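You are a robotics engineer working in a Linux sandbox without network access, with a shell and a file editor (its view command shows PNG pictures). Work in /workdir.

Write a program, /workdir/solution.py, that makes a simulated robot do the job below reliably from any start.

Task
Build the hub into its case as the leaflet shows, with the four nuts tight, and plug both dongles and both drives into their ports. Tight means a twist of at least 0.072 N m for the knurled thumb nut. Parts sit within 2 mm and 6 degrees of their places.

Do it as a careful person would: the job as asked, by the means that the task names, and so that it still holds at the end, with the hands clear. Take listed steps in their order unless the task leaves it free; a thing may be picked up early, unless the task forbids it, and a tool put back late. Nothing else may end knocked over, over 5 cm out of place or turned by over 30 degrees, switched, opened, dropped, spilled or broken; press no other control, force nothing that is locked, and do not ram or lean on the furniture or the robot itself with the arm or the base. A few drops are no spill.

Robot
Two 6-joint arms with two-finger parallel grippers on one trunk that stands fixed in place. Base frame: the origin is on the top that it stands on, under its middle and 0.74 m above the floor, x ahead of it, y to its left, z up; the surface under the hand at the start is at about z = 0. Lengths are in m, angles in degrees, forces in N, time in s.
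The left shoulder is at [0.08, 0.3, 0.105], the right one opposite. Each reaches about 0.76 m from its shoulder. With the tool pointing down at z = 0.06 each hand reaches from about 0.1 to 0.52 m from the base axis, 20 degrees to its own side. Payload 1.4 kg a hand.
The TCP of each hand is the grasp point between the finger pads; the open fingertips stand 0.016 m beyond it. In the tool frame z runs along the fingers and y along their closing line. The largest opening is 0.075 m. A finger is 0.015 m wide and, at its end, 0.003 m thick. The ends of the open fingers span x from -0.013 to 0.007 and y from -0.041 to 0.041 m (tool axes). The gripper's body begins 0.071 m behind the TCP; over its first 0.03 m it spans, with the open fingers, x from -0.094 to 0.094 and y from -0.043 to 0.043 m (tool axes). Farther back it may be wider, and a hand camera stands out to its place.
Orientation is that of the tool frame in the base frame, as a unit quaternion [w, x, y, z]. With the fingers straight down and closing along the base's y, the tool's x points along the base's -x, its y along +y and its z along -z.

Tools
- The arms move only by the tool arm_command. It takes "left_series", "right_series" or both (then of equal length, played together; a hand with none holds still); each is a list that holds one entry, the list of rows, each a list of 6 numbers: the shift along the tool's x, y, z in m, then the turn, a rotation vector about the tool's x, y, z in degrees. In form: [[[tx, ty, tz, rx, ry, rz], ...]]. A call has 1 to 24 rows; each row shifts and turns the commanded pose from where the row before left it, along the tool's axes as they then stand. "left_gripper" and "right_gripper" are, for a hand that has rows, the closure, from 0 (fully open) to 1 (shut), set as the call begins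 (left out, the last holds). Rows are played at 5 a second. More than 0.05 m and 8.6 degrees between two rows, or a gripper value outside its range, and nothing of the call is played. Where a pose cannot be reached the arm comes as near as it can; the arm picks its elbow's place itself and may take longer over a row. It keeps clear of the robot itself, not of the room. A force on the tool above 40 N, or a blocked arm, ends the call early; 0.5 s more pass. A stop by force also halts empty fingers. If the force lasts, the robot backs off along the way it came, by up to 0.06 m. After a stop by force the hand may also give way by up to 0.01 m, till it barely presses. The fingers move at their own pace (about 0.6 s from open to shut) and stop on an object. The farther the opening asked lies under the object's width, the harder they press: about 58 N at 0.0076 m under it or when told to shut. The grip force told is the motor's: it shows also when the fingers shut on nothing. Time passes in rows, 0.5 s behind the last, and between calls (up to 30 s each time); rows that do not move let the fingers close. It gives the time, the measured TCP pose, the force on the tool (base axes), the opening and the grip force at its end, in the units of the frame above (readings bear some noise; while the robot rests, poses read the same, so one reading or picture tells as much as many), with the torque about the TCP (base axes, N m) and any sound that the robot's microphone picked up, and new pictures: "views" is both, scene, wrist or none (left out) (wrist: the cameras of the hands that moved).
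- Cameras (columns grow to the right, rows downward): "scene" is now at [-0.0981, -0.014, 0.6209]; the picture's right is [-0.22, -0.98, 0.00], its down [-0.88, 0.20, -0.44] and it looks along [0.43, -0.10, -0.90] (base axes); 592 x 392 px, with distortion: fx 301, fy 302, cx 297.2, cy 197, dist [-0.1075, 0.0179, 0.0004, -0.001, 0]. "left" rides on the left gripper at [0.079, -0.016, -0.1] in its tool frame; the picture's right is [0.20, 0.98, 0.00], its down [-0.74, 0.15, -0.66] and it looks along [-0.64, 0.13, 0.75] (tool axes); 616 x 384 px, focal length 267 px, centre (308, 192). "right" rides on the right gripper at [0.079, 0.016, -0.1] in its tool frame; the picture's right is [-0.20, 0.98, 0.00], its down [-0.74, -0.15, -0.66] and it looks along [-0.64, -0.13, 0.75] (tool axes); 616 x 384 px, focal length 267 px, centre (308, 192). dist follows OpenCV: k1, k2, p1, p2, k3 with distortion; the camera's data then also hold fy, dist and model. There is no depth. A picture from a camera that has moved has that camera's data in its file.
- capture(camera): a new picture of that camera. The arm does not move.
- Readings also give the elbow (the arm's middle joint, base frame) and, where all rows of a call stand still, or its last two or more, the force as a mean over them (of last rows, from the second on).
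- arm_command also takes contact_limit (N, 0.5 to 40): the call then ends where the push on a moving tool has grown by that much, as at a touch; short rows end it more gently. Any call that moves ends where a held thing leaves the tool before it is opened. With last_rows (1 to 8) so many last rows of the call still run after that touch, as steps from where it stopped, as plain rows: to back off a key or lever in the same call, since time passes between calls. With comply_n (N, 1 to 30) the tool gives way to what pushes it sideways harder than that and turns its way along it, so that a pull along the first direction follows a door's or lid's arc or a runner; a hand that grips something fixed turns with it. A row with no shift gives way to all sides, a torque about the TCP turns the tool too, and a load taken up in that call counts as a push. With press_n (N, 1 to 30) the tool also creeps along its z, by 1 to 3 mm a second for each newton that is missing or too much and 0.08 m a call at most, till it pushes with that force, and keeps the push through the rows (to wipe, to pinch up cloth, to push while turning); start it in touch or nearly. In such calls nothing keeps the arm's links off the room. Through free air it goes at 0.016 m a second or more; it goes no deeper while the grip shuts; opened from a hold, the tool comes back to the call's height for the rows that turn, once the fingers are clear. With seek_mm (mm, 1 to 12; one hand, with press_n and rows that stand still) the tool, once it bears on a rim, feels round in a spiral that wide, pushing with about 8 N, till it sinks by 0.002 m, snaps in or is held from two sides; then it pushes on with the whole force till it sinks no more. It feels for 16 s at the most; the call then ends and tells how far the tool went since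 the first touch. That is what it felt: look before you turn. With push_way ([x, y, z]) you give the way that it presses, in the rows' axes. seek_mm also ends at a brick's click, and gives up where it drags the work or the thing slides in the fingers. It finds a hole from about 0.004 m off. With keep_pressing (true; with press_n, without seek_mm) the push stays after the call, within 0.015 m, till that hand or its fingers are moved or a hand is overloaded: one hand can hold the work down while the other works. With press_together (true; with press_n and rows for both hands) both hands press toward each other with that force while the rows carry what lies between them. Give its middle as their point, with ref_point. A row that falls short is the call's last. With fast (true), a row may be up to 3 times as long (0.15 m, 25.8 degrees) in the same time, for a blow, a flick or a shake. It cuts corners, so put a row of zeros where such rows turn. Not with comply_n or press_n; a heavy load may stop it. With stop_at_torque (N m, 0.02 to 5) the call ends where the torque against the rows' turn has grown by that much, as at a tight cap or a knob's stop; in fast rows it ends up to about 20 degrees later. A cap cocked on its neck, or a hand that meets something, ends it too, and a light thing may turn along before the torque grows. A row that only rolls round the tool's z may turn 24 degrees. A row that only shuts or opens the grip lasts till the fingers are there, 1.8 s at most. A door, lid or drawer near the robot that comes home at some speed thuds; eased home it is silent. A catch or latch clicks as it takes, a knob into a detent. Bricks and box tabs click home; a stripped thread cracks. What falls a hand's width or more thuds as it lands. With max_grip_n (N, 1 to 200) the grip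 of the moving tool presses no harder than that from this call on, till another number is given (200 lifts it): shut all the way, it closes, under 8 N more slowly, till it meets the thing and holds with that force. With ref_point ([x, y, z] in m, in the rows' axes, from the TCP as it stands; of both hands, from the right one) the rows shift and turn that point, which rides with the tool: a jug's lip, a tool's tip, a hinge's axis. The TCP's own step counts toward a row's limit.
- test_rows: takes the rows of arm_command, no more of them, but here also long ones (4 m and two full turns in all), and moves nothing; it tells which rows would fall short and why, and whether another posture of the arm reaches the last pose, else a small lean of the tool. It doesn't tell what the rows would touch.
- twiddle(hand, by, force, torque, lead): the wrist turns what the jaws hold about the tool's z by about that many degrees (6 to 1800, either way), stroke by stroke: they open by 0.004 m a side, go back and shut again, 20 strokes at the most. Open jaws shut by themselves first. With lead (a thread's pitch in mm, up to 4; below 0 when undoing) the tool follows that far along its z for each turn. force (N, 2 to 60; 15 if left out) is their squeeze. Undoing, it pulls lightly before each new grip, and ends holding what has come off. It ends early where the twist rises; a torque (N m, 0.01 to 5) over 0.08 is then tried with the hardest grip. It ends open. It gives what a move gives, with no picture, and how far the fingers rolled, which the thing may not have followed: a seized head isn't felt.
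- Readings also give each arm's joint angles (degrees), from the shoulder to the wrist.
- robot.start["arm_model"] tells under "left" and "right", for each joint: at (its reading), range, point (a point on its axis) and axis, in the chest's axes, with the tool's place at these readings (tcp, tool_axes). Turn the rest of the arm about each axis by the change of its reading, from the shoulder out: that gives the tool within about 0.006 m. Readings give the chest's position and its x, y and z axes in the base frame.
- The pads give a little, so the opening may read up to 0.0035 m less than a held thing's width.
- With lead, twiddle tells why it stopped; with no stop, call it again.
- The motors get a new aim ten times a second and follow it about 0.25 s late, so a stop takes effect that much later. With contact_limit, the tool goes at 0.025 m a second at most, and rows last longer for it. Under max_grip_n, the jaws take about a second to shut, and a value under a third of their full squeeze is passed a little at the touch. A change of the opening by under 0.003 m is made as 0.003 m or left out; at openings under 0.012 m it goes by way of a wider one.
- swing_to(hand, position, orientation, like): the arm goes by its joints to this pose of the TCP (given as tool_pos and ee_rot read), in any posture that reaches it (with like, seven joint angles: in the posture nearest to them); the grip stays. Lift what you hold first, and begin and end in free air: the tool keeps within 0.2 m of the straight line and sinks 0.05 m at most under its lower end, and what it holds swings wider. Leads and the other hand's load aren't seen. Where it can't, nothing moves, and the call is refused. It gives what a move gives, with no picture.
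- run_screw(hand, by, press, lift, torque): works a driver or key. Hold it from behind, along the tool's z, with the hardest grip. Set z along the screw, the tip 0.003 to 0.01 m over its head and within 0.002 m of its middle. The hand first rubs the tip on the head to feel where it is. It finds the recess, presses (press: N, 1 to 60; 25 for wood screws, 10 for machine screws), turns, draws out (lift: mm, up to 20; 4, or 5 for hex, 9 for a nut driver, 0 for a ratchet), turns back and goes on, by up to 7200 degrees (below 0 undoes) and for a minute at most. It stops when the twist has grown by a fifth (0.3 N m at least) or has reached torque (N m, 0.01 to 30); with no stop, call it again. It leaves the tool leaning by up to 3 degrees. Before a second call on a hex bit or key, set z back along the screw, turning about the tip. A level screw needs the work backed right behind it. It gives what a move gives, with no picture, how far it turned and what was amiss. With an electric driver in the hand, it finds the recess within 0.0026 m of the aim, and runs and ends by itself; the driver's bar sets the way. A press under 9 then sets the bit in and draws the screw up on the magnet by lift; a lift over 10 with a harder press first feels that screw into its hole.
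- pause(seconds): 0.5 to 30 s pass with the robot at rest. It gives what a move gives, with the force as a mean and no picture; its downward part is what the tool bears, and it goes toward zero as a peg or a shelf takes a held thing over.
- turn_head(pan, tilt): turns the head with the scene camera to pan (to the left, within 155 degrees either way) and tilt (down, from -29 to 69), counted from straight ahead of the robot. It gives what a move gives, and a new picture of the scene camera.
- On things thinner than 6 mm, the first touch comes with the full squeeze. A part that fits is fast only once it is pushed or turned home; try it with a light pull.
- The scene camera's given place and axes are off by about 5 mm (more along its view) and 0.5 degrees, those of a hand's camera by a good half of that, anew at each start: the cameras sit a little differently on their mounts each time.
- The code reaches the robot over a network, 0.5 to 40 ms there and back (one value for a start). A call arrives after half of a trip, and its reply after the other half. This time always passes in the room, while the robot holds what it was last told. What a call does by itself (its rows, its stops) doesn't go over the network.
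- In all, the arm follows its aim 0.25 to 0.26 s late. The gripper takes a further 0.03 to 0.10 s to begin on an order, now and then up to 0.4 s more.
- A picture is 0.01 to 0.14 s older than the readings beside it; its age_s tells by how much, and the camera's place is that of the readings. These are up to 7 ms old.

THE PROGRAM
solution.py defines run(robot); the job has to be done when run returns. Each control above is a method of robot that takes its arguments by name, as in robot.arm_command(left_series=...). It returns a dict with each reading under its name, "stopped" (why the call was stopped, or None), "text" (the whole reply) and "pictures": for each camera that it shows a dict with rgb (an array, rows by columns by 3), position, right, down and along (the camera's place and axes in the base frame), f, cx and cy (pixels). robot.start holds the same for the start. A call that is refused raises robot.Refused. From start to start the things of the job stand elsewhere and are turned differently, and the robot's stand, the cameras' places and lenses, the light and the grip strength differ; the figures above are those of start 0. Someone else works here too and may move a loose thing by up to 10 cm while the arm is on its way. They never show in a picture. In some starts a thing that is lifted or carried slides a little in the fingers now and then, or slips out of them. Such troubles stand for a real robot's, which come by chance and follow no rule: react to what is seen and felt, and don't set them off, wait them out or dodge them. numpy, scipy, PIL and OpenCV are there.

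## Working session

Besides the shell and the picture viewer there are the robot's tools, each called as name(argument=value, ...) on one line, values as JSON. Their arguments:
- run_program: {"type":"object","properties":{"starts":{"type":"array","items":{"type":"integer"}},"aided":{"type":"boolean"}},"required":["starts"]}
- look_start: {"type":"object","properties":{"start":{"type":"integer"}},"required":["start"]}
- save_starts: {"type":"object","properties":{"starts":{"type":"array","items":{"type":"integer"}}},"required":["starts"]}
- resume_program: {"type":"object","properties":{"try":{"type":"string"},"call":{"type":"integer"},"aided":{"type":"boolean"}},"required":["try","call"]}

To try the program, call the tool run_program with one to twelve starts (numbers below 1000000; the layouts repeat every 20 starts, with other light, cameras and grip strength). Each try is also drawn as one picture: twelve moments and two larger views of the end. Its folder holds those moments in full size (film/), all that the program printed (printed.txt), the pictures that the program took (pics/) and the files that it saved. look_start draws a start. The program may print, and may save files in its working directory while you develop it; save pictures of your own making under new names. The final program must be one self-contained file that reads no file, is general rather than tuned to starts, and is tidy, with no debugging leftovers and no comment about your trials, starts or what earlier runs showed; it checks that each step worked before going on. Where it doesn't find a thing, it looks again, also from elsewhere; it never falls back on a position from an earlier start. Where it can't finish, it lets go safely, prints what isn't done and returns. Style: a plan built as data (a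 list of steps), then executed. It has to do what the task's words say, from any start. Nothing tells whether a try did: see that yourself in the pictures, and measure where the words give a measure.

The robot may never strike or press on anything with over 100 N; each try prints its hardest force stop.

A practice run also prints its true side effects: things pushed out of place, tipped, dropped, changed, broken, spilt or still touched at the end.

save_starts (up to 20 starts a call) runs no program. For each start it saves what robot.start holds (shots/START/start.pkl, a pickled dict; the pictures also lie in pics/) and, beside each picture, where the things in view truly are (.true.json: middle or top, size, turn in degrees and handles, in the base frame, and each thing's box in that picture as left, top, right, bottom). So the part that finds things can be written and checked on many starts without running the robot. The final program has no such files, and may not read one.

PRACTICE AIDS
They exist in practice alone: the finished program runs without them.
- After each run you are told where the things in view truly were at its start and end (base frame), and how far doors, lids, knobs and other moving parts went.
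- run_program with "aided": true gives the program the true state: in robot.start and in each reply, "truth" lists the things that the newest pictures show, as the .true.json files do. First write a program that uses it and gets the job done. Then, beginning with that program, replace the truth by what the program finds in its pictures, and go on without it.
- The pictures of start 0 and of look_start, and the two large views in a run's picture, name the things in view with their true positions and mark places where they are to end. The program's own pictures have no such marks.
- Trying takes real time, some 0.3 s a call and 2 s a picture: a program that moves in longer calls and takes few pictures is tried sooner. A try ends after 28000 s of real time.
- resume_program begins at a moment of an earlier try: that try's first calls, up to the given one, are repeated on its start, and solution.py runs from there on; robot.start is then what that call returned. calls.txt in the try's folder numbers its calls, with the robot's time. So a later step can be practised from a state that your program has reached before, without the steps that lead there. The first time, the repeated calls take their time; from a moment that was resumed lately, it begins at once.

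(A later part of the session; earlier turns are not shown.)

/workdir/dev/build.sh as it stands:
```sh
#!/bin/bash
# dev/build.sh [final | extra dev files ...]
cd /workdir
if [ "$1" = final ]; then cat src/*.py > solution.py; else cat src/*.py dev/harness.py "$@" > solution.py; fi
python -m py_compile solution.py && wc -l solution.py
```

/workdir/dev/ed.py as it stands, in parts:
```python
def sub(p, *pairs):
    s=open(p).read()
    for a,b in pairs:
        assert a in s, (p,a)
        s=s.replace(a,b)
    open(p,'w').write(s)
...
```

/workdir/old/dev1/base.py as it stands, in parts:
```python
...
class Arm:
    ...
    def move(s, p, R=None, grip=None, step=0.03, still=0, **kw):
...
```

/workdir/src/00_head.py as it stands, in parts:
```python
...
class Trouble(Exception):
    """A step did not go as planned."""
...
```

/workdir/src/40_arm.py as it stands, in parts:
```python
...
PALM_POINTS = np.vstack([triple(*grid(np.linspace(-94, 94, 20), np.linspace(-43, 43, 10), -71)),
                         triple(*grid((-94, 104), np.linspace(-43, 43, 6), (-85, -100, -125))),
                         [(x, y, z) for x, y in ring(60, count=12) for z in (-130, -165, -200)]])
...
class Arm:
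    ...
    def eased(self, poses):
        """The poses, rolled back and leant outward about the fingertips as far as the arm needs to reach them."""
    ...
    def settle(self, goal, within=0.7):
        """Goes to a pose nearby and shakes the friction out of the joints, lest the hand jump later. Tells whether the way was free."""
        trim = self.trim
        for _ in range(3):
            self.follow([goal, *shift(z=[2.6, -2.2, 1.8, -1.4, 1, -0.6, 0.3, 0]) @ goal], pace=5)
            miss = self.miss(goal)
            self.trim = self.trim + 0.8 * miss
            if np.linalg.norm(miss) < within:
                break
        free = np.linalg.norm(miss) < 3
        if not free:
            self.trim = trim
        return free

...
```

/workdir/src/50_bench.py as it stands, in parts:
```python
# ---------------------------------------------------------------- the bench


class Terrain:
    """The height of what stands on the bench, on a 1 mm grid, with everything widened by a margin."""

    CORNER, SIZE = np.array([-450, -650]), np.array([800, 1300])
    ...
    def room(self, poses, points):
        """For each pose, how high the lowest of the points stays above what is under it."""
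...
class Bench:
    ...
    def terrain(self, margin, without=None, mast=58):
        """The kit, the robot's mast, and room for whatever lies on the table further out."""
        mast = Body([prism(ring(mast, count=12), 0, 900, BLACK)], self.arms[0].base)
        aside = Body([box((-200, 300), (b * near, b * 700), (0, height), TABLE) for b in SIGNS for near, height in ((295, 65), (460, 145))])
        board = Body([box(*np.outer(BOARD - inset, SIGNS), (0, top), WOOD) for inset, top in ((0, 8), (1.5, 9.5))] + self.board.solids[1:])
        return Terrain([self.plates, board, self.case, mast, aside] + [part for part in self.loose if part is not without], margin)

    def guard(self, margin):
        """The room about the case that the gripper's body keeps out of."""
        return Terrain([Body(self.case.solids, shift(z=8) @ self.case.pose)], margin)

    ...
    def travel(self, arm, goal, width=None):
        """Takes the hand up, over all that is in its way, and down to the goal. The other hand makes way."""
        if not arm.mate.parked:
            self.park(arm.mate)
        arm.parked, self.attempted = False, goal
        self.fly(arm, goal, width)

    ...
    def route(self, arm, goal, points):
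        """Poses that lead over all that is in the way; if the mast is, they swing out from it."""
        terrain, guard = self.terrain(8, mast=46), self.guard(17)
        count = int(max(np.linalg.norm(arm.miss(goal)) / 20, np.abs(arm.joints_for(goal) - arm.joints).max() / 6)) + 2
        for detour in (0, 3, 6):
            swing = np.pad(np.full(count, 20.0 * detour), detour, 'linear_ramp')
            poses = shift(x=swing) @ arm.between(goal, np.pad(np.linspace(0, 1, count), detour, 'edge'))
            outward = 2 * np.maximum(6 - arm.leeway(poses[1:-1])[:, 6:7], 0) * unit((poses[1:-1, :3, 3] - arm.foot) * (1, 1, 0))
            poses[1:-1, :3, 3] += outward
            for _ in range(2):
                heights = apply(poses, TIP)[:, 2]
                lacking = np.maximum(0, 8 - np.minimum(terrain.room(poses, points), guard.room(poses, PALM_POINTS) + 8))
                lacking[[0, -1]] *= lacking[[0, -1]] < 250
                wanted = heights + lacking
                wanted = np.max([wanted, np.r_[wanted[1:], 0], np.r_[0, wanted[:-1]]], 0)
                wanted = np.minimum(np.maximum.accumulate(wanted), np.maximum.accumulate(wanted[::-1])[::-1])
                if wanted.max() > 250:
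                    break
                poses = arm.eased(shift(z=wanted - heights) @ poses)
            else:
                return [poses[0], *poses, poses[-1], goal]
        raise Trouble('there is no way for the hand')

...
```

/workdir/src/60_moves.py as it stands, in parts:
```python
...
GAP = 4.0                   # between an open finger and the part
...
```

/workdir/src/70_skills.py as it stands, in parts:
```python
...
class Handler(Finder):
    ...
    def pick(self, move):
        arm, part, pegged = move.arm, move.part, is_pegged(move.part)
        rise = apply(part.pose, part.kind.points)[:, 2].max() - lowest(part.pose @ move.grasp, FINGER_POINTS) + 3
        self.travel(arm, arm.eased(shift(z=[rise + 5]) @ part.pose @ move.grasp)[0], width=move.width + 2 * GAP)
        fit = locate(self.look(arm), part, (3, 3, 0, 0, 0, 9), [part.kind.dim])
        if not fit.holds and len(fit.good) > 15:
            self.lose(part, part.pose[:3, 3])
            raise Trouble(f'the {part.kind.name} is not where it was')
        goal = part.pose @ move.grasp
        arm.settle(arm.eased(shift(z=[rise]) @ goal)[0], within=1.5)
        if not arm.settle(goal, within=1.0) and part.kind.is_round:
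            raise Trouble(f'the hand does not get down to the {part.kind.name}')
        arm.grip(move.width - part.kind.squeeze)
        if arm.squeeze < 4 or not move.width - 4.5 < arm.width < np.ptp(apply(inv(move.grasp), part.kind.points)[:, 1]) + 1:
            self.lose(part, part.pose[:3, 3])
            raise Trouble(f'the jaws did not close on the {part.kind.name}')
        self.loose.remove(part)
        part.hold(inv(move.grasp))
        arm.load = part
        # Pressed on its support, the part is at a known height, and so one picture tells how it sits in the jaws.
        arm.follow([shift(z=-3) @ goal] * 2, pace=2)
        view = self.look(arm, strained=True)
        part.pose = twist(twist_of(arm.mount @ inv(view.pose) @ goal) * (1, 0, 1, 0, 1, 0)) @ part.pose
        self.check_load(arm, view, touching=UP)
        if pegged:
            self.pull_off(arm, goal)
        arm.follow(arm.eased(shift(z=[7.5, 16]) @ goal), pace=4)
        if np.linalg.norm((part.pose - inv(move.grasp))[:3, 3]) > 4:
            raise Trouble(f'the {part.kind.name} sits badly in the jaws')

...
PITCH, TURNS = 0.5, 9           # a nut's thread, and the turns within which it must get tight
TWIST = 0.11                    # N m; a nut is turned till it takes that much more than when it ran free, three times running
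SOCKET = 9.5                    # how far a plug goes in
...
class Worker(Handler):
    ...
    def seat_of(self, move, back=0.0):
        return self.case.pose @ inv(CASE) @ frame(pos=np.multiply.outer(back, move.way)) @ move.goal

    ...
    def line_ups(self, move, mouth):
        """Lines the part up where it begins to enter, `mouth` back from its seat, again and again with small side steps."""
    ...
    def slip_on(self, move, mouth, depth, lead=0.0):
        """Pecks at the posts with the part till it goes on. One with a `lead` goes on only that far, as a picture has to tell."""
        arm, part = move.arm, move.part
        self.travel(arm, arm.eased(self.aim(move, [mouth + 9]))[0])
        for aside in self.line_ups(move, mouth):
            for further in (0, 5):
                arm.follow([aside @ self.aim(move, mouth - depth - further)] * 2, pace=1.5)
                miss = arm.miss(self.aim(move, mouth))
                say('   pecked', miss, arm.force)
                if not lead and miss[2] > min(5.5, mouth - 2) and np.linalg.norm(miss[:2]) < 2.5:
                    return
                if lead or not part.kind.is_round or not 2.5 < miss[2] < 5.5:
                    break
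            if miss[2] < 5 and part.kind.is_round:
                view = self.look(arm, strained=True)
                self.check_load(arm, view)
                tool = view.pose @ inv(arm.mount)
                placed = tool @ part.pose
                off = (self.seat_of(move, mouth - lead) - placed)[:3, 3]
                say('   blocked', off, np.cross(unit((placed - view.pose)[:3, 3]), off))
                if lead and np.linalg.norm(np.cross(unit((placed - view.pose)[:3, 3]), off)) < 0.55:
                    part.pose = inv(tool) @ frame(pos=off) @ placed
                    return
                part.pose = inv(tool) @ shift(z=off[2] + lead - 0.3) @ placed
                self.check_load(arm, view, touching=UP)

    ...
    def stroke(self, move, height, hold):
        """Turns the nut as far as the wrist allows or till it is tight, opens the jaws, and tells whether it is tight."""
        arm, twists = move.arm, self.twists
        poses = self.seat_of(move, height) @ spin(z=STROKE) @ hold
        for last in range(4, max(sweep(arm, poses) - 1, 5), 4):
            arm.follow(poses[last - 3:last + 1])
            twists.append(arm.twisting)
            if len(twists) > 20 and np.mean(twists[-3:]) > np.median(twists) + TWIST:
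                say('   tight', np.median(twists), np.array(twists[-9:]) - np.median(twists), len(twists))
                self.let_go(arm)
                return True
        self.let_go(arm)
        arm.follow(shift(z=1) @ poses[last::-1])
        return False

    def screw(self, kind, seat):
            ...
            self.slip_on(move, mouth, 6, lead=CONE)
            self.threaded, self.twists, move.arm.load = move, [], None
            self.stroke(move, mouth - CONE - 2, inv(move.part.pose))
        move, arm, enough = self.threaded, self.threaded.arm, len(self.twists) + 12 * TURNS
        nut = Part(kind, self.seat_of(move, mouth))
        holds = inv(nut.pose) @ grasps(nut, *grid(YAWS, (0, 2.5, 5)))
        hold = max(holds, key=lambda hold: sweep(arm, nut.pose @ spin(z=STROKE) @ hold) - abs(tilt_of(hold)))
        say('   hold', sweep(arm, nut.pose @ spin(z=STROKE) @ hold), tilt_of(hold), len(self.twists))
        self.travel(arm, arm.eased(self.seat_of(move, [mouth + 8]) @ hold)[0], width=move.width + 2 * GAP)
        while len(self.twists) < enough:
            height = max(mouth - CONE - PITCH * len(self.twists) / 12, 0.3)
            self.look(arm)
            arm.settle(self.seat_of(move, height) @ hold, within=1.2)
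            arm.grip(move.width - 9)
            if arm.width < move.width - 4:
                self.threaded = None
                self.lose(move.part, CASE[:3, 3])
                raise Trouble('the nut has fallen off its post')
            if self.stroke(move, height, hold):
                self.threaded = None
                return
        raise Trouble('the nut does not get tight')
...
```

```bash
cd /workdir && cat src/00_head.py src/20_kit.py src/60_moves.py
```

```text
import contextlib
import copy
import functools
import itertools

import cv2
import numpy as np
from scipy.spatial import ConvexHull
from scipy.spatial.transform import Rotation

# Lengths are in mm and angles in degrees, except in the calls to the robot. The world frame lies on the
# table under the middle of the kit's board, with x away from the robot, y to the left and z up.


class Trouble(Exception):
    """A step did not go as planned."""


# ---------------------------------------------------------------- poses

UP = np.array([0.0, 0.0, 1.0])
SIGNS = (-1, 1)


def frame(rot=np.eye(3), pos=(0, 0, 0)):
    """A pose as a 4 x 4 matrix; like most helpers here it also works on stacks."""
    pose = np.zeros(np.broadcast_shapes(np.shape(rot)[:-2], np.shape(pos)[:-1]) + (4, 4))
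    pose[..., :3, :3], pose[..., :3, 3], pose[..., 3, 3] = rot, pos, 1
    return pose


def triple(x, y, z):
    return np.stack(np.broadcast_arrays(x, y, z), -1).astype(float)


def turn(vector):
    vector = np.array(vector, float)
    return Rotation.from_rotvec(vector.reshape(-1, 3), degrees=True).as_matrix().reshape(vector.shape + (3,))


def shift(x=0.0, y=0.0, z=0.0):
    return frame(pos=triple(x, y, z))


def spin(x=0.0, y=0.0, z=0.0):
    return frame(turn(triple(x, y, z)))


def inv(pose):
    back = np.swapaxes(pose[..., :3, :3], -1, -2)
    return frame(back, -(back @ pose[..., :3, 3:])[..., 0])


def apply(pose, points):
    """The points as the pose places them (for a stack of poses: one set for each)."""
    points = np.asarray(points, float)
    return points @ np.swapaxes(pose[..., :3, :3], -1, -2) + (pose[..., :3, 3] if points.ndim == 1 else pose[..., None, :3, 3])


def twist(change):
    """The pose for three shifts and a rotation vector."""
    change = np.asarray(change, float)
    return frame(turn(change[..., 3:]), change[..., :3])


def twist_of(pose):
    return np.concatenate([pose[..., :3, 3], Rotation.from_matrix(pose[..., :3, :3]).as_rotvec(degrees=True)], -1)


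def unit(vector):
    return vector / (np.linalg.norm(vector, axis=-1, keepdims=True) + 1e-12)


def heading(vector):
    return np.degrees(np.arctan2(vector[..., 1], vector[..., 0]))


def angle_about(axis, first, second):
    """The turn about the axis that brings the first vector nearest to the second."""
    level = (first * second).sum(-1) - (first * axis).sum(-1) * (second * axis).sum(-1)
    return np.degrees(np.arctan2((np.cross(first, second) * axis).sum(-1), level))


def lean_of(pose):
    return np.degrees(np.arccos(np.clip(pose[..., 2, 2], -1, 1)))


def grid(*values):
    """Every combination of the values, as one flat array for each."""
    return [column.ravel() for column in np.meshgrid(*values, indexing='ij')]


# ---------------------------------------------------------------- the kit

GREEN, WOOD, TABLE, WHITE = (88, 128, 100), (140, 105, 65), (165, 155, 138), (165, 165, 158)
BLACK, AMBER, STEEL, GLASS = (44, 44, 48), (165, 124, 45), (160, 160, 160), (78, 112, 132)
RED, BLUE, BRASS, IVORY = (158, 66, 55), (48, 82, 140), (170, 130, 45), (225, 222, 205)
QUADRANTS = list(itertools.product(SIGNS, SIGNS))
BOARD = np.array([150.0, 220.0])    # half its size
MAT = 10.2                          # height of its top
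CASE = shift(-10, 0, 31.5)          # the middle of the case bottom's top face, in its nest
POSTS = [(23.4 * a, 23.4 * b) for a, b in QUADRANTS]
POST_TIP = 28.5                     # over the case bottom


class Kind:
    """A sort of part: its shape about the point where it is gripped, and how it may be gripped.

    `widths` are its sizes along the axes on which the fingers may close. The fingertips go `depth` under that point,
    and the jaws are told to close to `squeeze` under its width. `rests` are the leans of its z axis at which it stays.
    Some of its `core` has to come between the fingers.
    """

    def __init__(self, name, colour, solids, widths, depth, squeeze, rests=(0,)):
        self.name, self.colour, self.widths, self.depth, self.squeeze = name, colour, widths, depth, squeeze
        self.solids = self.dim = self.shaded = self.lying = solids  # as it looks upright, under the hand, in it, and on its side
        self.points = np.vstack([solid.dotted(5) for solid in solids] + [solid.points for solid in solids])
        self.radius, self.core = np.linalg.norm(self.points, axis=1).max(), self.points
        self.rests, self.heights = np.array(rests), -apply(spin(x=rests), self.points)[..., 2].min(1)
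        self.is_round, self.flips, self.front = len(rests) > 1, len(rests) == 2, None


def tube(name, length, sections, dark, light, depth, squeeze, rests):
    """A round part with a bore, from sections of (radius, bottom, top)."""
    def solids(side, end):
        return ([prism(ring(radius), low, high, side, top=end, bottom=end) for radius, low, high in sections]
                + [prism(ring(1.5, count=12), -length / 2 - 0.05, length / 2 + 0.05, np.multiply(end, 0.35))])
    kind = Kind(name, light, solids(dark, light), {0: 2 * sections[0][0], 2: length}, depth, squeeze, rests)
    kind.dim, kind.shaded, kind.lying = solids(dark, dark), solids(dark, np.multiply(light, 0.45)), solids(light, dark)
    kind.core = np.outer(np.linspace(-length / 2, length / 2, 13), UP)
    return kind


def plug(name, length, width, colour):
    """A USB plug along x with a label on its back, gripped 8 mm from its rear end."""
    front = length - 8
    solids = [soft_box((-8, front), (-width / 2, width / 2), (-3.5, 3.5), 1.5, colour),
              box((-4, -0.6), (-2.6, 2.6), (3.45, 3.55), STEEL), box((front, front + 12), (-6, 6), (2.05, 2.25), STEEL),
              box((front, front + 11.9), (-5.9, 5.9), (-2.25, 2.05), STEEL, sharp=False)]
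    kind = Kind(name, colour, solids, {1: width}, 3.5, 9)
    kind.front = front
    return kind


SHORT = tube('short spacer', 8, [(3.75, -4, 4)], (112, 46, 38), RED, 2.0, 5, (0, 90))
LONG = tube('long spacer', 12, [(3.75, -6, 6)], (140, 143, 125), IVORY, 0.0, 5, (0, 90))
NUT = tube('nut', 9, [(6, -1.5, 4.5), (4, -4.5, -1.5)], (120, 95, 28), BRASS, 2.0, 4, (0, 56.3, 90, 180))
HUB = Kind('hub', AMBER,
           [prism(rounded(27, 2.5), -0.8, 0.8, AMBER), box((-27, -18), (-4, 4), (0.8, 4.8), AMBER, top=STEEL, sharp=False),
            box((-20, 20), (-12, 12), (0.8, 6), AMBER, sharp=False)]
           + [box((11.85 * a - 6.8, 11.85 * a + 6.8), (13 * b, 27 * b), (0.8, 6.5), AMBER, top=STEEL) for a, b in QUADRANTS],
           {0: 54, 1: 54}, 4.5, 4)
COVER = Kind('cover', GLASS, [prism(rounded(29, 3), -1.5, 1.5, GLASS)], {0: 58, 1: 58}, 4.5, 4)
DONGLE = plug('dongle', 20, 14.8, BLACK)
RED_DRIVE = plug('red drive', 44, 15.9, RED)
BLUE_DRIVE = plug('blue drive', 44, 15.9, BLUE)

# The parts for which the board has a stand, and how they lie there.
PEGS = list(itertools.product((-115, -72), (-141, -105, 105, 141)))
STANDS = ([(SHORT, shift(x, y, 19)) for x, y in PEGS[:4]]
          + [(HUB, shift(0, 135, 24.8)), (COVER, shift(0, -135, 25.5))]
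          + [(kind, shift(82 - kind.front, y, 22.5))
             for kind, y in ((DONGLE, 110), (DONGLE, -110), (BLUE_DRIVE, 155), (RED_DRIVE, -155))])
SPARE_STANDS = [(LONG, shift(x, y, 21)) for x, y in PEGS[4:]]


class Part(Body):
    def __init__(self, kind, pose):
        super().__init__(kind.lying if abs(pose[2, 2]) < 0.3 else kind.solids, pose)
        self.kind = kind

    def hold(self, pose):
        self.pose, self.held, self.solids = pose, True, self.kind.shaded


def make_board():
    """The board with its nest, pegs and stands; first the slab, whose edge is bevelled."""
    slab = [(a * (BOARD[0] - inset), b * (BOARD[1] - inset), z) for a, b in QUADRANTS for inset, z in ((2.5, MAT - 0.05), (0, 7), (0, 0))]
    solids = [Solid(slab, WOOD, sharp=False), box((-147.5, 147.5), (-217.4, 217.4), (MAT - 0.05, MAT), GREEN),
              box((-45.8, 25.8), (-35.8, 35.8), (MAT, 25.9), WHITE),
              box((-16.7, 16.7), (118.3, 151.7), (MAT, 24), WHITE), box((-16.7, 16.7), (-151, -119), (MAT, 24), WHITE)]
    for a, b in QUADRANTS:
        solids.append(box((-10 + 18.3 * a, -10 + 35.8 * a), (31.6 * b, 35.8 * b), (25.9, 29.8), WHITE))
        solids.append(box((-10 + 31.6 * a, -10 + 35.8 * a), (18.3 * b, 31.3 * b), (25.9, 29.8), WHITE))
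    for x, y in PEGS:
        solids += [prism(ring(3.3, x, y, 16), MAT, 15, WHITE), prism(ring(1.5, x, y, 8), 15, 19, WHITE, sharp=False)]
    for b in SIGNS:
        solids += [box((x, 80.8), (b * y - 4.9, b * y + 4.9), (MAT, 19), WHITE) for x, y in ((39.2, 155), (63.4, 110))]
    return Body(solids)


def make_case():
    posts = [Solid([(*point, z) for radius, z in ((1.5, 0), (1.5, POST_TIP - 2), (0.5, POST_TIP)) for point in ring(radius, x, y, 12)],
                   (130, 135, 130), sharp=False) for x, y in POSTS]
    return Body([prism(rounded(31, 3), -5.5, 0, BLACK)] + posts, CASE)


# ---------------------------------------------------------------- choosing grasps

TILTS = np.array([-38, -30, -20, -10, -5, 0, 2.5, 5, 10, 15, 20, 25, 30, 34, 38])
YAWS = np.arange(0, 360, 15)
GAP = 4.0                   # between an open finger and the part
STEADY = 22                 # a round part rights itself from this many degrees
# How far off its middle, how far askew and how much higher up a part may be taken, as a rule and where it lies in a corner.
PROPER = (0, -2, 2, -3.5, 3.5), (0,), (0,)
CRAMPED = (0, -2, 2, -3.5, 3.5, -5, 5, -9, 9), (0, -10, 10, -20, 20, -32, 32, -45, 45), (0, 1.6)


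def is_upright(part):
    return lean_of(part.pose) < 20


def lowest(poses, points):
    return apply(poses, points)[..., 2].min(-1)


def is_pegged(part):
    return part.kind.is_round and lowest(part.pose, part.kind.points) > MAT + 3


def rested(kind, poses):
    """The poses into which parts of this kind would settle from these, and by how many degrees they turn for that."""
    axes = poses[:, :3, 2] * np.where(kind.flips & (poses[:, 2:3, 2] < 0), -1, 1)
    leans = np.degrees(np.arccos(np.clip(axes[:, 2], -1, 1)))
    nearest = np.abs(leans[:, None] - kind.rests).argmin(1)
    yaws = heading(axes) + 90 if kind.is_round else heading(poses[:, :3, 0])
    places = shift(*poses[:, :2, 3].T, ground_at(poses[:, :3, 3]) + kind.heights[nearest])
    return places @ spin(z=yaws) @ spin(x=kind.rests[nearest]), np.abs(leans - kind.rests[nearest])


def at_rest(kind, pose):
    return Part(kind, rested(kind, pose[None])[0][0])


def tumbles(poses):
    """How often a resting part has to be tipped over till it stands upright."""
    return np.ceil((lean_of(poses) - 20) / 90)


def pinches(part, skews):
    """For each width that level jaws can close on, the yaws of the tool at which they do."""
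    if part.kind.is_round and abs(part.pose[2, 2]) > 0.9:
        # A spacer binds least on its peg when it is taken askew to the board.
        return [(part.kind.widths[0], YAWS[YAWS % 45 > 0] if is_pegged(part) else YAWS)]
    return [(width, heading(part.pose[:3, axis]) + np.add(*grid((-90, 90), skews)))
            for axis, width in part.kind.widths.items() if abs(part.pose[2, axis]) < 0.2]


def grasps(part, yaws, tilts, offsets=0.0, raises=0.0):
    """The tool's poses for pinching the part, that far off its middle and that much above the proper depth."""
    middle, (sine, cosine) = part.pose[:3, 3], (np.sin(np.radians(tilts)), np.cos(np.radians(tilts)))
    depth = min(part.kind.depth if is_upright(part) else 4.5, middle[2] - ground_at(middle) - 0.9) - raises
    tools = (frame(pos=middle) @ spin(z=yaws) @ shift(x=offsets) @ attitude(0, tilts)
             @ shift(-3 * sine, 0, (depth - 2.5 * np.abs(sine)) / cosine - TIP[2]))
    return shift(z=np.maximum(0, ground_at(middle) + 0.6 - lowest(tools, FINGER))) @ tools


def tilt_of(tools):
    return np.degrees(np.arctan2(-tools[..., 2, 0], -tools[..., 2, 2]))


class Move:
    """One way of taking a part: the arm, the tool's pose on the part, the part's width there, and where the part goes."""

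    def __init__(self, arm, part, grasp, width, goal, merit):
        self.arm, self.part, self.grasp, self.width, self.goal, self.merit = arm, part, grasp, width, goal, merit


def best_of(moves):
    return max((move for move in moves if move and np.isfinite(move.merit)), key=lambda move: move.merit, default=None)


class Planner:
    """Rates the ways in which the arms can move one part, or could if it lay elsewhere."""

    def __init__(self, bench, part):
        self.arms, self.failed = bench.arms, bench.failed
        self.terrains = [bench.terrain(margin, without=part) for margin in (0.5, 2, 5)]
        self.guard = bench.guard(10)

    def rate(self, arm, tools, width, back=6 * UP, care=1.0):
        """How good the tool's poses are for the joints and the fingers; minus infinity where they won't do.

        An arm is the stiffer and the more exact the less it reaches out; `care` tells how much that counts.
        """
        leeway = np.minimum(arm.leeway(tools), arm.leeway(frame(pos=back) @ tools)).min(1)
        reach = np.linalg.norm(tools[:, :2, 3] - arm.foot[:2], axis=1)
        merits = np.where(leeway > LEEWAY, 0.1 * np.minimum(leeway, 12) - care * (reach / 300) ** 2, -np.inf)
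        merits -= 0.002 * np.abs(arm.joints_for(tools)[:, 5])
        for failed in self.failed:
            merits -= 5 * np.exp(-np.linalg.norm((tools - failed)[:, :3] / (0.7, 0.7, 0.7, 40), axis=(1, 2)) ** 2)
        points, fits = np.vstack([hand_points(width + 2 * GAP), hand_points(width + 1)[:2 * len(FINGER_POINTS)]]), np.isfinite(merits)
        fits[fits] = self.guard.room(tools[fits], PALM_POINTS) > 0
        for terrain, loss in zip(self.terrains, (np.inf, 4, 1.5)):
            fits[fits] = terrain.room(tools[fits], points) > 0.3
            merits[~fits] -= loss
        return merits

    def picks(self, part, choices=PROPER):
        """For each arm and width, the grasps that it can take the part with, and their merits."""
        offsets, skews, raises = choices
        for arm, (width, yaws) in itertools.product(self.arms, pinches(part, skews)):
            yaws, tilts, aside, higher = grid(yaws, TILTS, offsets, raises)
            tools = grasps(part, yaws, tilts, aside, higher)
            across, core = (apply(inv(tools) @ part.pose, points) for points in (part.kind.points, part.kind.core))
            bite = np.minimum(TIP[2] - core[..., 2], 5.5 - np.abs(core[..., 0])).max(1)
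            merits = self.rate(arm, tools, width) - 0.8 * np.abs(aside) - 3 * higher - np.ptp(across[..., 1], axis=1) + width
            merits -= np.where(bite > 1.2, 2 * np.maximum(2.2 - bite, 0), np.inf) + 0.1 * part.kind.is_round * np.maximum(tilts - 20, 0)
            sight = np.linspace(TIP, arm.mount[:3, 3], 30)[2:]
            merits -= 3 * (self.terrains[0].room(tools, sight) < 0)
            keep = np.isfinite(merits)
            if keep.any():
                yield arm, width, inv(part.pose) @ tools[keep], merits[keep]

    def to_seat(self, part, seat, back, liking):
        """The best move straight to the seat, which the part enters from `back`. `liking` rates the tool's poses there."""
        moves, seats = [], seat @ spin(z=YAWS if part.kind.is_round else [0])
        for arm, width, holds, merits in self.picks(part) if is_upright(part) else []:
            pick, way = grid(range(len(holds)), range(len(seats)))
            tools = seats[way] @ holds[pick]
            merits = merits[pick] + liking(arm, tools)
            # Of the grasps that put the tool in the same pose at the seat, only the best one is worth rating.
            order = np.argsort(-merits)
            some = order[np.unique(np.round(tools[order].reshape(-1, 16), 2) + 0.0, axis=0, return_index=True)[1]]
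            merits = merits[some] + self.rate(arm, shift(z=1.2) @ tools[some], width, back, care=2.5)
            k = some[merits.argmax()]
            moves.append(Move(arm, part, holds[pick[k]], width, seats[way[k]], merits.max()))
        return best_of(moves)

    def to_ground(self, part, spot, picks=None):
        """For each arm and each way its hand may face, the move to the spot that leaves the part most nearly upright."""
        moves, kind = [], part.kind
        for arm, width, holds, merits in picks or self.picks(part):
            turned = attitude(0, TILTS)[:, None] @ inv(holds)
            settled, turns = rested(kind, turned.reshape(-1, 4, 4))
            losses = 20 * tumbles(settled) + np.where(turns > (STEADY if kind.is_round else 6), np.inf, 0.15 * turns)
            merits = merits - losses.reshape(len(TILTS), -1) - 0.02 * np.abs(TILTS[:, None] - 10)
            holds, turned, merits = holds[merits.argmax(1)], turned[np.arange(len(TILTS)), merits.argmax(1)], merits.max(1)
            turned[:, :3, 3] = 0
            under = np.minimum(lowest(turned, kind.points), lowest(turned @ holds, FINGER_POINTS) - 0.5)
            for yaw in YAWS[::2]:
                goals = frame(pos=spot) @ spin(z=yaw) @ shift(z=-under) @ turned
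                rated = np.where(self.terrains[2].room(goals, kind.points) > -1, merits + self.rate(arm, goals @ holds, width), -np.inf)
                moves.append(Move(arm, part, holds[rated.argmax()], width, goals[rated.argmax()], rated.max()))
        return sorted((move for move in moves if np.isfinite(move.merit)), key=lambda move: -move.merit)

    def stopover(self, part, spots, *seating):
        """A move to one of the spots, from which the part can go on to its seat or be tipped nearer to upright."""
        for spot in spots:
            moves = self.to_ground(part, spot)[:12 if part.kind.is_round else None]
            for move in moves:
                laid = at_rest(part.kind, move.goal)
                if is_upright(laid):
                    further = self.to_seat(laid, *seating)
                else:
                    further = best_of(other for other in self.to_ground(laid, spot)
                                      if tumbles(at_rest(part.kind, other.goal).pose) < tumbles(laid.pose))
                move.merit += further.merit if further else -np.inf
                if further and part.kind.is_round and is_upright(laid):
                    return move
            if best_of(moves):
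                return best_of(moves)
        return None
```

```bash
cd /workdir && cat src/65_find.py src/90_run.py dev/harness.py; cat dev/ed.py
```

```text
# ---------------------------------------------------------------- finding parts

AREA = np.array([(-260, -290), (165, 290)])     # where parts may lie


def along_axes(pose, spread):
    """Deviations along and about the axes in which the pose is given, for a Fit of the thing that has this pose."""
    spread = spread if np.ndim(spread) == 2 else np.diag(spread)
    return np.kron(np.eye(2), pose[:3, :3].T) @ spread[:, spread.any(0)]


def oddness(change):
    """How clearly (0 to 1) a change of tone is more than grain or shadow."""
    scaled = change / (0.08, 0.06, 0.08)
    scaled[..., 0] = np.maximum(scaled[..., 0], -0.3 * scaled[..., 0])
    return np.clip(np.linalg.norm(scaled, axis=-1) - 1, 0, 1)


class Ground:
    """How a picture differs from the bare mat and table, where the known bodies leave these in view."""

    def __init__(self, view):
        self.view, self.bodies = view, view.bodies + [Body([box((-94, 10), (-50, 50), (-100, -58), BLACK)], held=True)]
        pixels = np.indices(view.size, dtype=float).T
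        colours = view.cast(self.bodies, pixels[::2, ::2].reshape(-1, 2))[1].reshape(pixels[::2, ::2].shape[:2] + (3,))
        places, tones = view.on_level(pixels, 0)[..., :2], tone(view.rgb)
        within = np.all((places > AREA[0]) & (places < AREA[1]), axis=-1)
        self.bare, self.change, self.open = np.zeros_like(tones), np.zeros_like(tones), np.zeros(within.shape, np.float32)
        for colour in (GREEN, TABLE):
            mask = cv2.resize(np.uint8(np.all(colours == colour, axis=-1)), tuple(view.size), interpolation=cv2.INTER_NEAREST)
            mask = within & (cv2.erode(mask, np.ones((3, 3))) > 0)
            if mask.sum() > 500:
                self.bare[mask], self.change[mask], self.open[mask] = tone(colour), tones[mask] - np.median(tones[mask], axis=0), 1
        # Shade is the median brightness nearby; covered pixels vote for black and white in turn, which cancels out.
        votes = np.where(self.open, np.clip(128 + 80 * self.change[..., 0], 0, 255), pixels.sum(-1) % 2 * 255)
        self.change[..., 0] -= self.open * (cv2.medianBlur(np.uint8(votes), 41) - 128.0) / 80

    def shows(self, colour, bare, change):
        return 2 / (2 + (bare + change - tone(colour)) ** 2 @ TONE_TRUST) * oddness(change)

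    def suspects(self, kind):
        """Places with a patch of about this kind's size and, for the small round ones, its colour; the largest first."""
        patches = np.uint8((self.shows(kind.colour, self.bare, self.change) if kind.is_round else oddness(self.change)) > 0.5)
        _, labels, _, middles = cv2.connectedComponentsWithStats(cv2.dilate(patches, np.ones((3, 3))))
        places = self.view.on_level(middles, ground_at(self.view.on_level(middles, MAT))[:, None] + kind.heights[0])
        areas = np.bincount(labels.ravel(), patches.ravel()) * self.pixel_area(places)
        return [places[k] for k in np.argsort(-areas) if 0.2 < areas[k] / kind.radius ** 2 < 4]

    def pixel_area(self, places):
        seen = apply(inv(self.view.pose), places)
        return seen[..., 2] ** 3 / np.linalg.norm(seen, axis=-1) / self.view.focal.prod()

    def likeness(self, part, offsets):
        """For each offset of the part, the area (mm2) over which the picture shows it, less that which speaks against it."""
        view, kind = self.view, part.kind
        middles = view.pixels(apply(inv(view.pose), part.pose[:3, 3] + np.vstack([np.zeros(3), offsets])))
        area = self.pixel_area(part.pose[:3, 3])
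        step = (kind.radius + 4) / 14 / np.sqrt(area)
        pixels = middles[0] + step * np.transpose(grid(*[np.arange(-16, 17)] * 2))
        _, colours, owners = view.cast([part] + self.bodies, pixels)
        spots, covered = pixels + (middles[1:] - middles[0])[:, None], owners == 0
        bare, change = view.sample(spots, self.bare), view.sample(spots, self.change)
        shown = self.shows(np.where(covered[:, None], colours, kind.colour), bare, change)
        missing = oddness(tone(colours) - bare) * (1 - oddness(change))
        gains = np.where(covered, shown - missing, -shown * (shown > 0.5))
        return (gains * (view.sample(spots, self.open) == 1) * view.inside(spots)).sum(1) * step ** 2 * area


def locate(view, part, spread, looks=None):
    """Corrects where a part lies, within deviations along and about the world's axes, in the best of its looks; gives the fit."""
    spread = np.multiply(spread, (1, 1, 1, 1, 1, not (part.kind.is_round and abs(part.pose[2, 2]) > 0.9)))
    bodies, usual, fits = view.bodies + [part] * (part not in view.bodies), part.solids, []
    for part.solids in [usual] + [solids for solids in looks or [] if solids is not usual]:
        fits.append(Fit(view, bodies, [part], {part: along_axes(part.pose, spread)}, search=(2, 1), spacing=1.5))
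        fits[-1].undo()
    fit, part.solids = max(fits, key=lambda fit: fit.share), usual
    fit.put(fit.values * fit.holds)
    return fit


def square(reach, count=13):
    return triple(*grid(*[np.linspace(-reach, reach, count)] * 2), 0)


def guesses(kind, place):
    """The poses in which a part may rest near the place, on the table, the mat or a stand, each with the offsets that it may have."""
    at_edge = np.ptp(ground_at(place + square(12))) > 0
    spots = place + (square(12, 25) if at_edge and kind.is_round else square(max(6, kind.radius / 2)))
    for ground in np.unique(ground_at(spots)):
        some = spots[ground_at(spots) == ground]
        middle = some[np.linalg.norm(some - some.mean(0), axis=1).argmin()]
        for rest, height in zip(kind.rests, kind.heights):
            for yaw in [0] if kind.is_round and rest % 180 == 0 else YAWS[:12] if kind.flips else YAWS:
                yield shift(*middle[:2], ground + height) @ spin(z=yaw) @ spin(x=rest), some - middle
    for other, pose in STANDS + SPARE_STANDS:
        if other is kind and np.linalg.norm(pose[:2, 3] - place[:2]) < 30 + kind.radius / 2:
            yield pose, square(4)


def identify(views, kind, place):
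    """The part of this kind that rests near the place as the views show it, if there is one."""
    grounds, best, merit = [Ground(view) for view in views], None, 0.55
    log = []
    for pose, offsets in guesses(kind, place):
        scores = np.mean([ground.likeness(Part(kind, pose), offsets) for ground in grounds], 0) / kind.radius ** 2
        if scores.max() > -0.3:
            part = Part(kind, frame(pos=offsets[scores.argmax()]) @ pose)
            share = np.mean([locate(view, part, (1, 1, 0, 0, 0, 5)).share for view in views])
            log.append((scores.max(), share, part))
            if share + 0.3 * scores.max() > merit:
                best, merit = part, share + 0.3 * scores.max()
    say('   identify', kind.name, place, *[f'| {lean_of(p.pose):.0f} {a:.2f} {b:.2f} {p.pose[:3, 3]} {heading(p.pose[:3, 0]):.0f}' for a, b, p in sorted(log, key=lambda t: -0.3 * t[0] - t[1])[:2]])
    return best


class Finder(Bench):
    """Keeps track of the loose parts, and looks for those that are missing."""

    def __init__(self, robot):
        super().__init__(robot)
        self.missing = [(kind, None) for kind in 4 * (LONG, NUT)]   # with the place where each was last known to be

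    def lose(self, part, place):
        self.loose = [other for other in self.loose if other is not part]
        self.missing.append((part.kind, place))

    def search(self):
        """Looks over the bench till all missing parts are found, first where they were last."""
        spots = triple(*grid(*(np.arange(low, high, 20) for low, high in (AREA + ((40, 20), (0, 0))).T)), MAT)
        interest = 1 + sum(30 * np.exp(-(np.linalg.norm(spots - place, axis=1) / 90) ** 2) for _, place in self.missing if place is not None)
        checked = []
        for view in self.tour(spots, interest * np.ones(len(spots)), 22 if self.missing else 0, lowest=75):
            ground = Ground(view)
            for kind in dict(self.missing):
                for place in ground.suspects(kind):
                    known = [part.pose[:3, 3] for part in self.loose if part.kind is kind] + checked
                    near = np.linalg.norm(place - view.pose[:3, 3]) < 320
                    if near and kind in dict(self.missing) and all(np.linalg.norm(place - other) > 9 for other in known):
                        checked.append(place)
                        self.inspect(kind, place)
            if not self.missing:
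                return

    def inspect(self, kind, place):
        """Takes a close look from three sides at what may be a missing part."""
        views = list(self.tour(place[None], np.ones(1), 3))
        part = identify(views, kind, place) if views else None
        if part and Terrain(self.loose + [self.case], 2).room(part.pose, np.zeros((1, 3))) > 0:
            self.loose.append(part)
            del self.missing[[missed for missed, _ in self.missing].index(kind)]

    def find(self, kind):
        """The loose parts of this kind, those that stand upright first."""
        if not any(part.kind is kind for part in self.loose):
            self.search()
        parts = [part for part in self.loose if part.kind is kind]
        if not parts:
            raise Trouble(f'the {kind.name} is not to be found')
        return sorted(parts, key=lambda part: tumbles(part.pose))
# ---------------------------------------------------------------- the job


def port(kind, side, end):
    """The seat of a plug in the port on the left (1) or right (-1) side, at the far (1) or near (-1) end."""
    return shift(11.85 * end, (39 - SOCKET + kind.front) * side, 12.45) @ spin(z=-90 * side)


# Each step: the skill, the part, and its seat in the frame of the case bottom's top face.
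PLAN = ([('stack', SHORT, shift(x, y, 4)) for x, y in POSTS]
        + [('stack', HUB, shift(z=8.8))]
        + [('stack', LONG, shift(x, y, 15.6)) for x, y in POSTS]
        + [('stack', COVER, shift(z=23.1))]
        + [('screw', NUT, shift(x, y, 29.1)) for x, y in POSTS]
        + [('plug_in', kind, port(kind, side, end))
           for kind, side, end in ((DONGLE, 1, -1), (DONGLE, -1, 1), (RED_DRIVE, 1, 1), (BLUE_DRIVE, -1, -1))])


def run(robot):
    worker, left = None, list(PLAN)
    try:
        worker = Worker(robot)
        worker.prepare()
        while left:
            worker.carry_out(*left[0])
            del left[0]
    except (Trouble, robot.Refused) as trouble:
        print(f'Stopped: {trouble}.')
        print('Not done:', ', '.join(f'{skill} {kind.name}' for skill, kind, _ in left))
    if worker:
        worker.finish()


# ================================================================ development harness
import pickle as _pk, io as _io, base64 as _b64, zlib as _zl, time as _time, traceback as _tb
np.set_printoptions(precision=2, suppress=True, linewidth=200)
_G = globals()
_NAMES = ['Solid', 'Body', 'Part', 'Kind', 'Arm', 'Chain', 'Bench', 'Worker', 'View', 'Move', 'SHORT', 'LONG', 'NUT', 'HUB', 'COVER', 'DONGLE', 'RED_DRIVE', 'BLUE_DRIVE']
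def _table():
    t = {n: _G[n] for n in _NAMES}
    for n in _NAMES[10:]: t[n + '.s'] = _G[n].solids
    for s in SIGNS: t['F%d' % s] = FINGERS[s]
    return t
def dumps(obj):
    ids = {id(v): k for k, v in _table().items()}
    class P(_pk.Pickler):
        def persistent_id(s, o):
            if type(o).__name__ in ('Rec', 'Fake'): return 'robot'
            return ids.get(id(o))
    f = _io.BytesIO(); P(f).dump(obj); return _zl.compress(f.getvalue())
def loads(data, robot=None):
    t = dict(_table(), robot=robot)
    class U(_pk.Unpickler):
        def persistent_load(s, k): return t[k]
    w = U(_io.BytesIO(_zl.decompress(data))).load(); [a.__dict__.setdefault(k, v) for a in w.arms for k, v in dict(mate=w.arms[a is w.arms[0]], push=np.zeros(3), heard='', sign=1 if a.side == 'left' else -1).items()]; return w
class Rec:
    def __init__(s, robot):
        s._r = robot; s.start = robot.start; s.Refused = robot.Refused
        s.log = [('start', {}, s._slim(robot.start))]; s.notes = []; s.lines = []; s.base = 0
    def _slim(s, r):
        d = dict(r); d['pictures'] = {k: {a: b for a, b in p.items() if a != 'rgb'} for k, p in r.get('pictures', {}).items()}
        return d
    def __getattr__(s, name):
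        f = getattr(s._r, name)
        def g(**k):
            r = f(**k); s.log.append((name, k, s._slim(r)))
            odd = [f'{key}: {r[key]}' for key in r if not key.startswith(('left_', 'right_', 'chest', 'head', 'left joints', 'right joints')) and key not in ('text', 'pictures', 'truth', 'clock', 'stopped', 'taken')]
            if odd or r.get('stopped'): say('   !', name, r.get('stopped'), odd)
            return r
        return g
    def save(s):
        _pk.dump((s.log, s.notes), open('rec.pkl', 'wb')); open('log.txt', 'w').write('\n'.join(s.lines) + '\n')
REC = None
def say(*a):
    if REC is not None: REC.lines.append(f'[{REC.base + len(REC.log) - 1}] ' + ' '.join(str(round(float(x), 2)) if isinstance(x, (float, np.floating)) else str(x) for x in a))
def wrap(cls, name, before=None, after=None):
    if not hasattr(cls, name): return
    f = getattr(cls, name)
    def g(self, *a, **k):
        if REC is None: return f(self, *a, **k)
        if before: before(self, *a, **k)
        try: r = f(self, *a, **k)
        except Trouble as e:
            if not getattr(e, 'told', 0): say('  TROUBLE in', name, ':', e); e.told = 1
            raise
        if after: after(self, r, *a, **k)
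        return r
    setattr(cls, name, g)
LAST = {}
def _fit_done(self, r, view, bodies, wanted, free, *a, **k):
    LAST['fit'] = self
wrap(Fit, '__init__', after=_fit_done)
def _moved(fit):
    return ' '.join(str(twist_of(inv(p) @ t.pose)) for t, p in fit.poses.items())
def snap(self, arm, view, tag):
    last = max(i for i, e in enumerate(REC.log) if arm.side in e[2]['pictures'])
    REC.notes.append(dict(tag=tag, call=last, side=arm.side, pose=view.pose, mount=view.mount, state=dumps(self)))
def _looked(self, view, arm, *a, **k):
    f = LAST['fit']; say('    look', arm.side, 'note', len(REC.notes), 'placed' if view.placed else 'NOT PLACED', 'share', f.share, 'n', len(f.good), _moved(f)); snap(self, arm, view, 'look')
wrap(Bench, 'look', after=_looked)
_locate = locate
def locate(view, part, *a):
    f = _locate(view, part, *a)
    import sys
    if REC is not None and sys._getframe(1).f_code.co_name in ('pick', 'confirm', 'screw'):
        self = sys._getframe(1).f_locals['self']; arm = [a for a in self.arms if a.mount is view.mount][0]
        say('    locate', part.kind.name, 'note', len(REC.notes), 'share', f.share, 'n', len(f.good), part.pose[:3, 3], _moved(f))
        keep = self.loose; self.loose = keep + [part] * (part not in keep); snap(self, arm, view, 'locate'); self.loose = keep
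    return f
def _loaded(self, r, arm, view, *a, **k):
    f = r; say('    load', 'note', len(REC.notes), 'share', f.share, 'n', len(f.good), arm.load and arm.load.pose[:3, 3], _moved(f)); snap(self, arm, view, 'load')
wrap(Worker, 'check_load', after=_loaded)
def _yt(T): return np.array([heading(-T[:3, 0]), np.degrees(np.arctan2(-T[2, 0], -T[2, 2]))])
wrap(Worker, 'pick', before=lambda s, m: say('  pick', m.part.kind.name, m.arm.side, m.part.pose[:3, 3], 'lean', lean_of(m.part.pose), 'yaw,tilt', _yt(m.part.pose @ m.grasp), '->', m.goal[:3, 3], _yt(m.goal @ m.grasp), 'merit', m.merit))
wrap(Arm, 'approach', after=lambda s, r, goal, *a, **k: say('    approached', s.miss(goal), 'trim', s.trim))
wrap(Arm, 'grip', after=lambda s, r, w, *a, **k: say('    grip', w, s.width, REC.log[-1][2][s.side + '_finger_force']))
wrap(Arm, 'find_mount', after=lambda s, r: say('  mount', s.side, s.mount[:3, 3], LAST['fit'].share))
wrap(Bench, 'get_bearings', after=lambda s, r, arm: say('  errors', arm.errors[:24]))
for _n in ('fly', 'put_down', 'stack', 'screw', 'plug_in', 'fetch', 'stopover', 'find', 'pick', 'clear_hands'): wrap(Worker, _n)
RESUME = None
def checkpoint(worker, index):
    say('CHECKPOINT', index); open(f'state_{index}_{REC.base + len(REC.log) - 1}.bin', 'wb').write(dumps(worker))
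def dev_run(robot):
    if RESUME:
        first, REC.base, data = RESUME; worker = loads(_b64.b64decode(data), robot); first = FIRST or first
    else:
        first = 0; worker = Worker(robot); worker.prepare()
    say('MISSING', [k.name for k, _ in worker.missing])
    try:
        for index, step in list(enumerate(PLAN))[first:STOP]:
            checkpoint(worker, index); say('STEP', index, step[0], step[1].name, step[2][:3, 3])
            worker.carry_out(*step)
        checkpoint(worker, STOP or 18)
    finally:
        if STOP is None: worker.finish()
STOP = FIRST = None
def run(robot):
    global REC
    REC = Rec(robot); t = _time.process_time()
    try: dev_run(REC)
    except Trouble as e: say('ENDED', e)
    except Exception: say(_tb.format_exc()[-900:])
    say('cpu', _time.process_time() - t); REC.save(); print('\n'.join([l for l in REC.lines if 'RETRY' in l or 'ENDED' in l or 'Error' in l or 'MISSING [\'' in l][-6:] + [l for l in REC.lines if 'STEP' in l][-1:])[-600:])
def sub(p, *pairs):
    s=open(p).read()
    for a,b in pairs:
        assert a in s, (p,a)
        s=s.replace(a,b)
    open(p,'w').write(s)
def cut(p,a,b,new):
    s=open(p).read(); i=s.index(a); j=s.index(b,i) if b else len(s); open(p,'w').write(s[:i]+new+s[j:])
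```

```bash
cd /workdir && cp -r src old/src_041 && cat > /tmp/e.py <<'EOF'
exec(open('/workdir/dev/ed.py').read())
sub('src/50_bench.py',
 ("lacking = np.maximum(0, 8 - np.minimum(terrain.room(poses, points), guard.room(poses, PALM_POINTS) + 8))",
  "lacking = np.maximum(0, np.maximum(HEADROOM - terrain.room(poses, points), -guard.room(poses, PALM_POINTS)))"),
 ("# ---------------------------------------------------------------- the bench\n\n\n", "# ---------------------------------------------------------------- the bench\n\nHEADROOM = 15.0     # between a travelling hand, or its load, and what is under it\n\n\n"))
sub('src/40_arm.py',
 ("        free = np.linalg.norm(miss) < 3\n", "        free = self.trim[2] > trim[2] - 6\n"))
sub('src/70_skills.py',
 ("        if not arm.settle(goal, within=1.0) and part.kind.is_round:\n", "        if not arm.settle(goal, within=1.0):\n"),
 ("        for aside in self.line_ups(move, mouth):\n            for further", "        for count, aside in enumerate(self.line_ups(move, mouth)):\n            for further"),
 ("off)) < 0.55:", "off)) < 1.0 + 0.1 * count:"),
 ("TWIST = 0.11                    # N m; a nut is turned till it takes that much more than when it ran free, three times running",
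  "TWIST = 0.1                     # N m; a nut is turned till it has twice taken that much more than when it ran free"),
 ("np.mean(twists[-3:]) > np.median(twists) + TWIST", "sorted(twists[-4:])[-2] > np.median(twists) + TWIST"),
 ("""        self.travel(arm, arm.eased(self.seat_of(move, [mouth + 8]) @ hold)[0], width=move.width + 2 * GAP)
""", """        over = arm.eased(self.seat_of(move, [mouth + 10]) @ hold)[0]
        self.travel(arm, over, width=move.width + 2 * GAP)
        arm.settle(over, within=1.5)
"""),
 ("""            arm.settle(self.seat_of(move, height) @ hold, within=1.2)
""", """            if not arm.settle(self.seat_of(move, height) @ hold, within=1.2):
                raise Trouble('the hand does not get down to the nut')
"""))
EOF
python /tmp/e.py && dev/build.sh && cat dev/onpost.py | head -30; ls runs | tail -5
```

```text
1896 solution.py
import pickle, glob, re, sys, numpy as np
np.set_printoptions(precision=2,suppress=True,linewidth=200)
rows=[]
vec=lambda l:[np.array([float(x) for x in m.split()]) for m in re.findall(r'\[([^\]]*)\]',l)[1:]]
for d in sorted(sum((glob.glob(f'/workdir/runs/{int(r):03d}_start*') for r in sys.argv[1:]),[])):
    try: log,notes=pickle.load(open(d+'/rec.pkl','rb'))
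    except Exception: continue
    if not log[0][2].get('truth'): continue
    B=next(t['centre'] for n,k,r in log for t in r.get('truth') or [] if 'board' in t['name'])
    step=None
    for l in open(d+'/log.txt'):
        if ' STEP ' in l: step=l.split()[4]; seat=vec(l)[0]+(-10,0,0); k=0
        if step!='nut': continue
        if ' pecked ' in l: miss=vec(l)
        if 'look ' in l and 'note' in l: lk=l
        if ' load ' in l: ld=l
        if ' blocked ' in l:
            c=int(l[1:l.index(']')]); off,cr=vec(l)
            if c>=len(log): continue
            T=log[c][2].get('truth') or []; P=lambda t:1000*(np.array(t['centre'])-np.array(B)*(1,1,0))
            N=[P(t) for t in T if 'nut' in t['name']]; C=[P(t) for t in T if 'cover' in t['name']]
            if not N or not C or abs(C[0][2]-55)>0.6: continue
            n=min(N,key=lambda p:np.linalg.norm(p[:2]-seat[:2])); k+=1
            rows.append((d[14:],c,k,round(n[2]),np.linalg.norm(cr),off,cr,miss[0],miss[1],int(re.search(r'note (\d+)',ld).group(1)),float(re.search(r'share ([\d.]+)',ld).group(1))))
pickle.dump(rows,open('/tmp/onpost.pkl','wb'))
for z in sorted({r[3] for r in rows}):
    R=[r for r in rows if r[3]==z]; print('z',z,'n',len(R),'cross',np.quantile([r[4] for r in R],[0,.1,.5,.9,.97,1]),'missz',np.quantile([r[7][2] for r in R],[0,.1,.5,.9,1]))
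for r in rows:
    if (r[3]<=63 and r[4]>0.42 and '041_start62' not in r[0]) or r[3]>63: print(r[0],r[1],r[2],'z',r[3],'%.2f'%r[4],r[5],r[7],r[10])
041_start67
041_start68
041_start69
041_start71
041_start72
```

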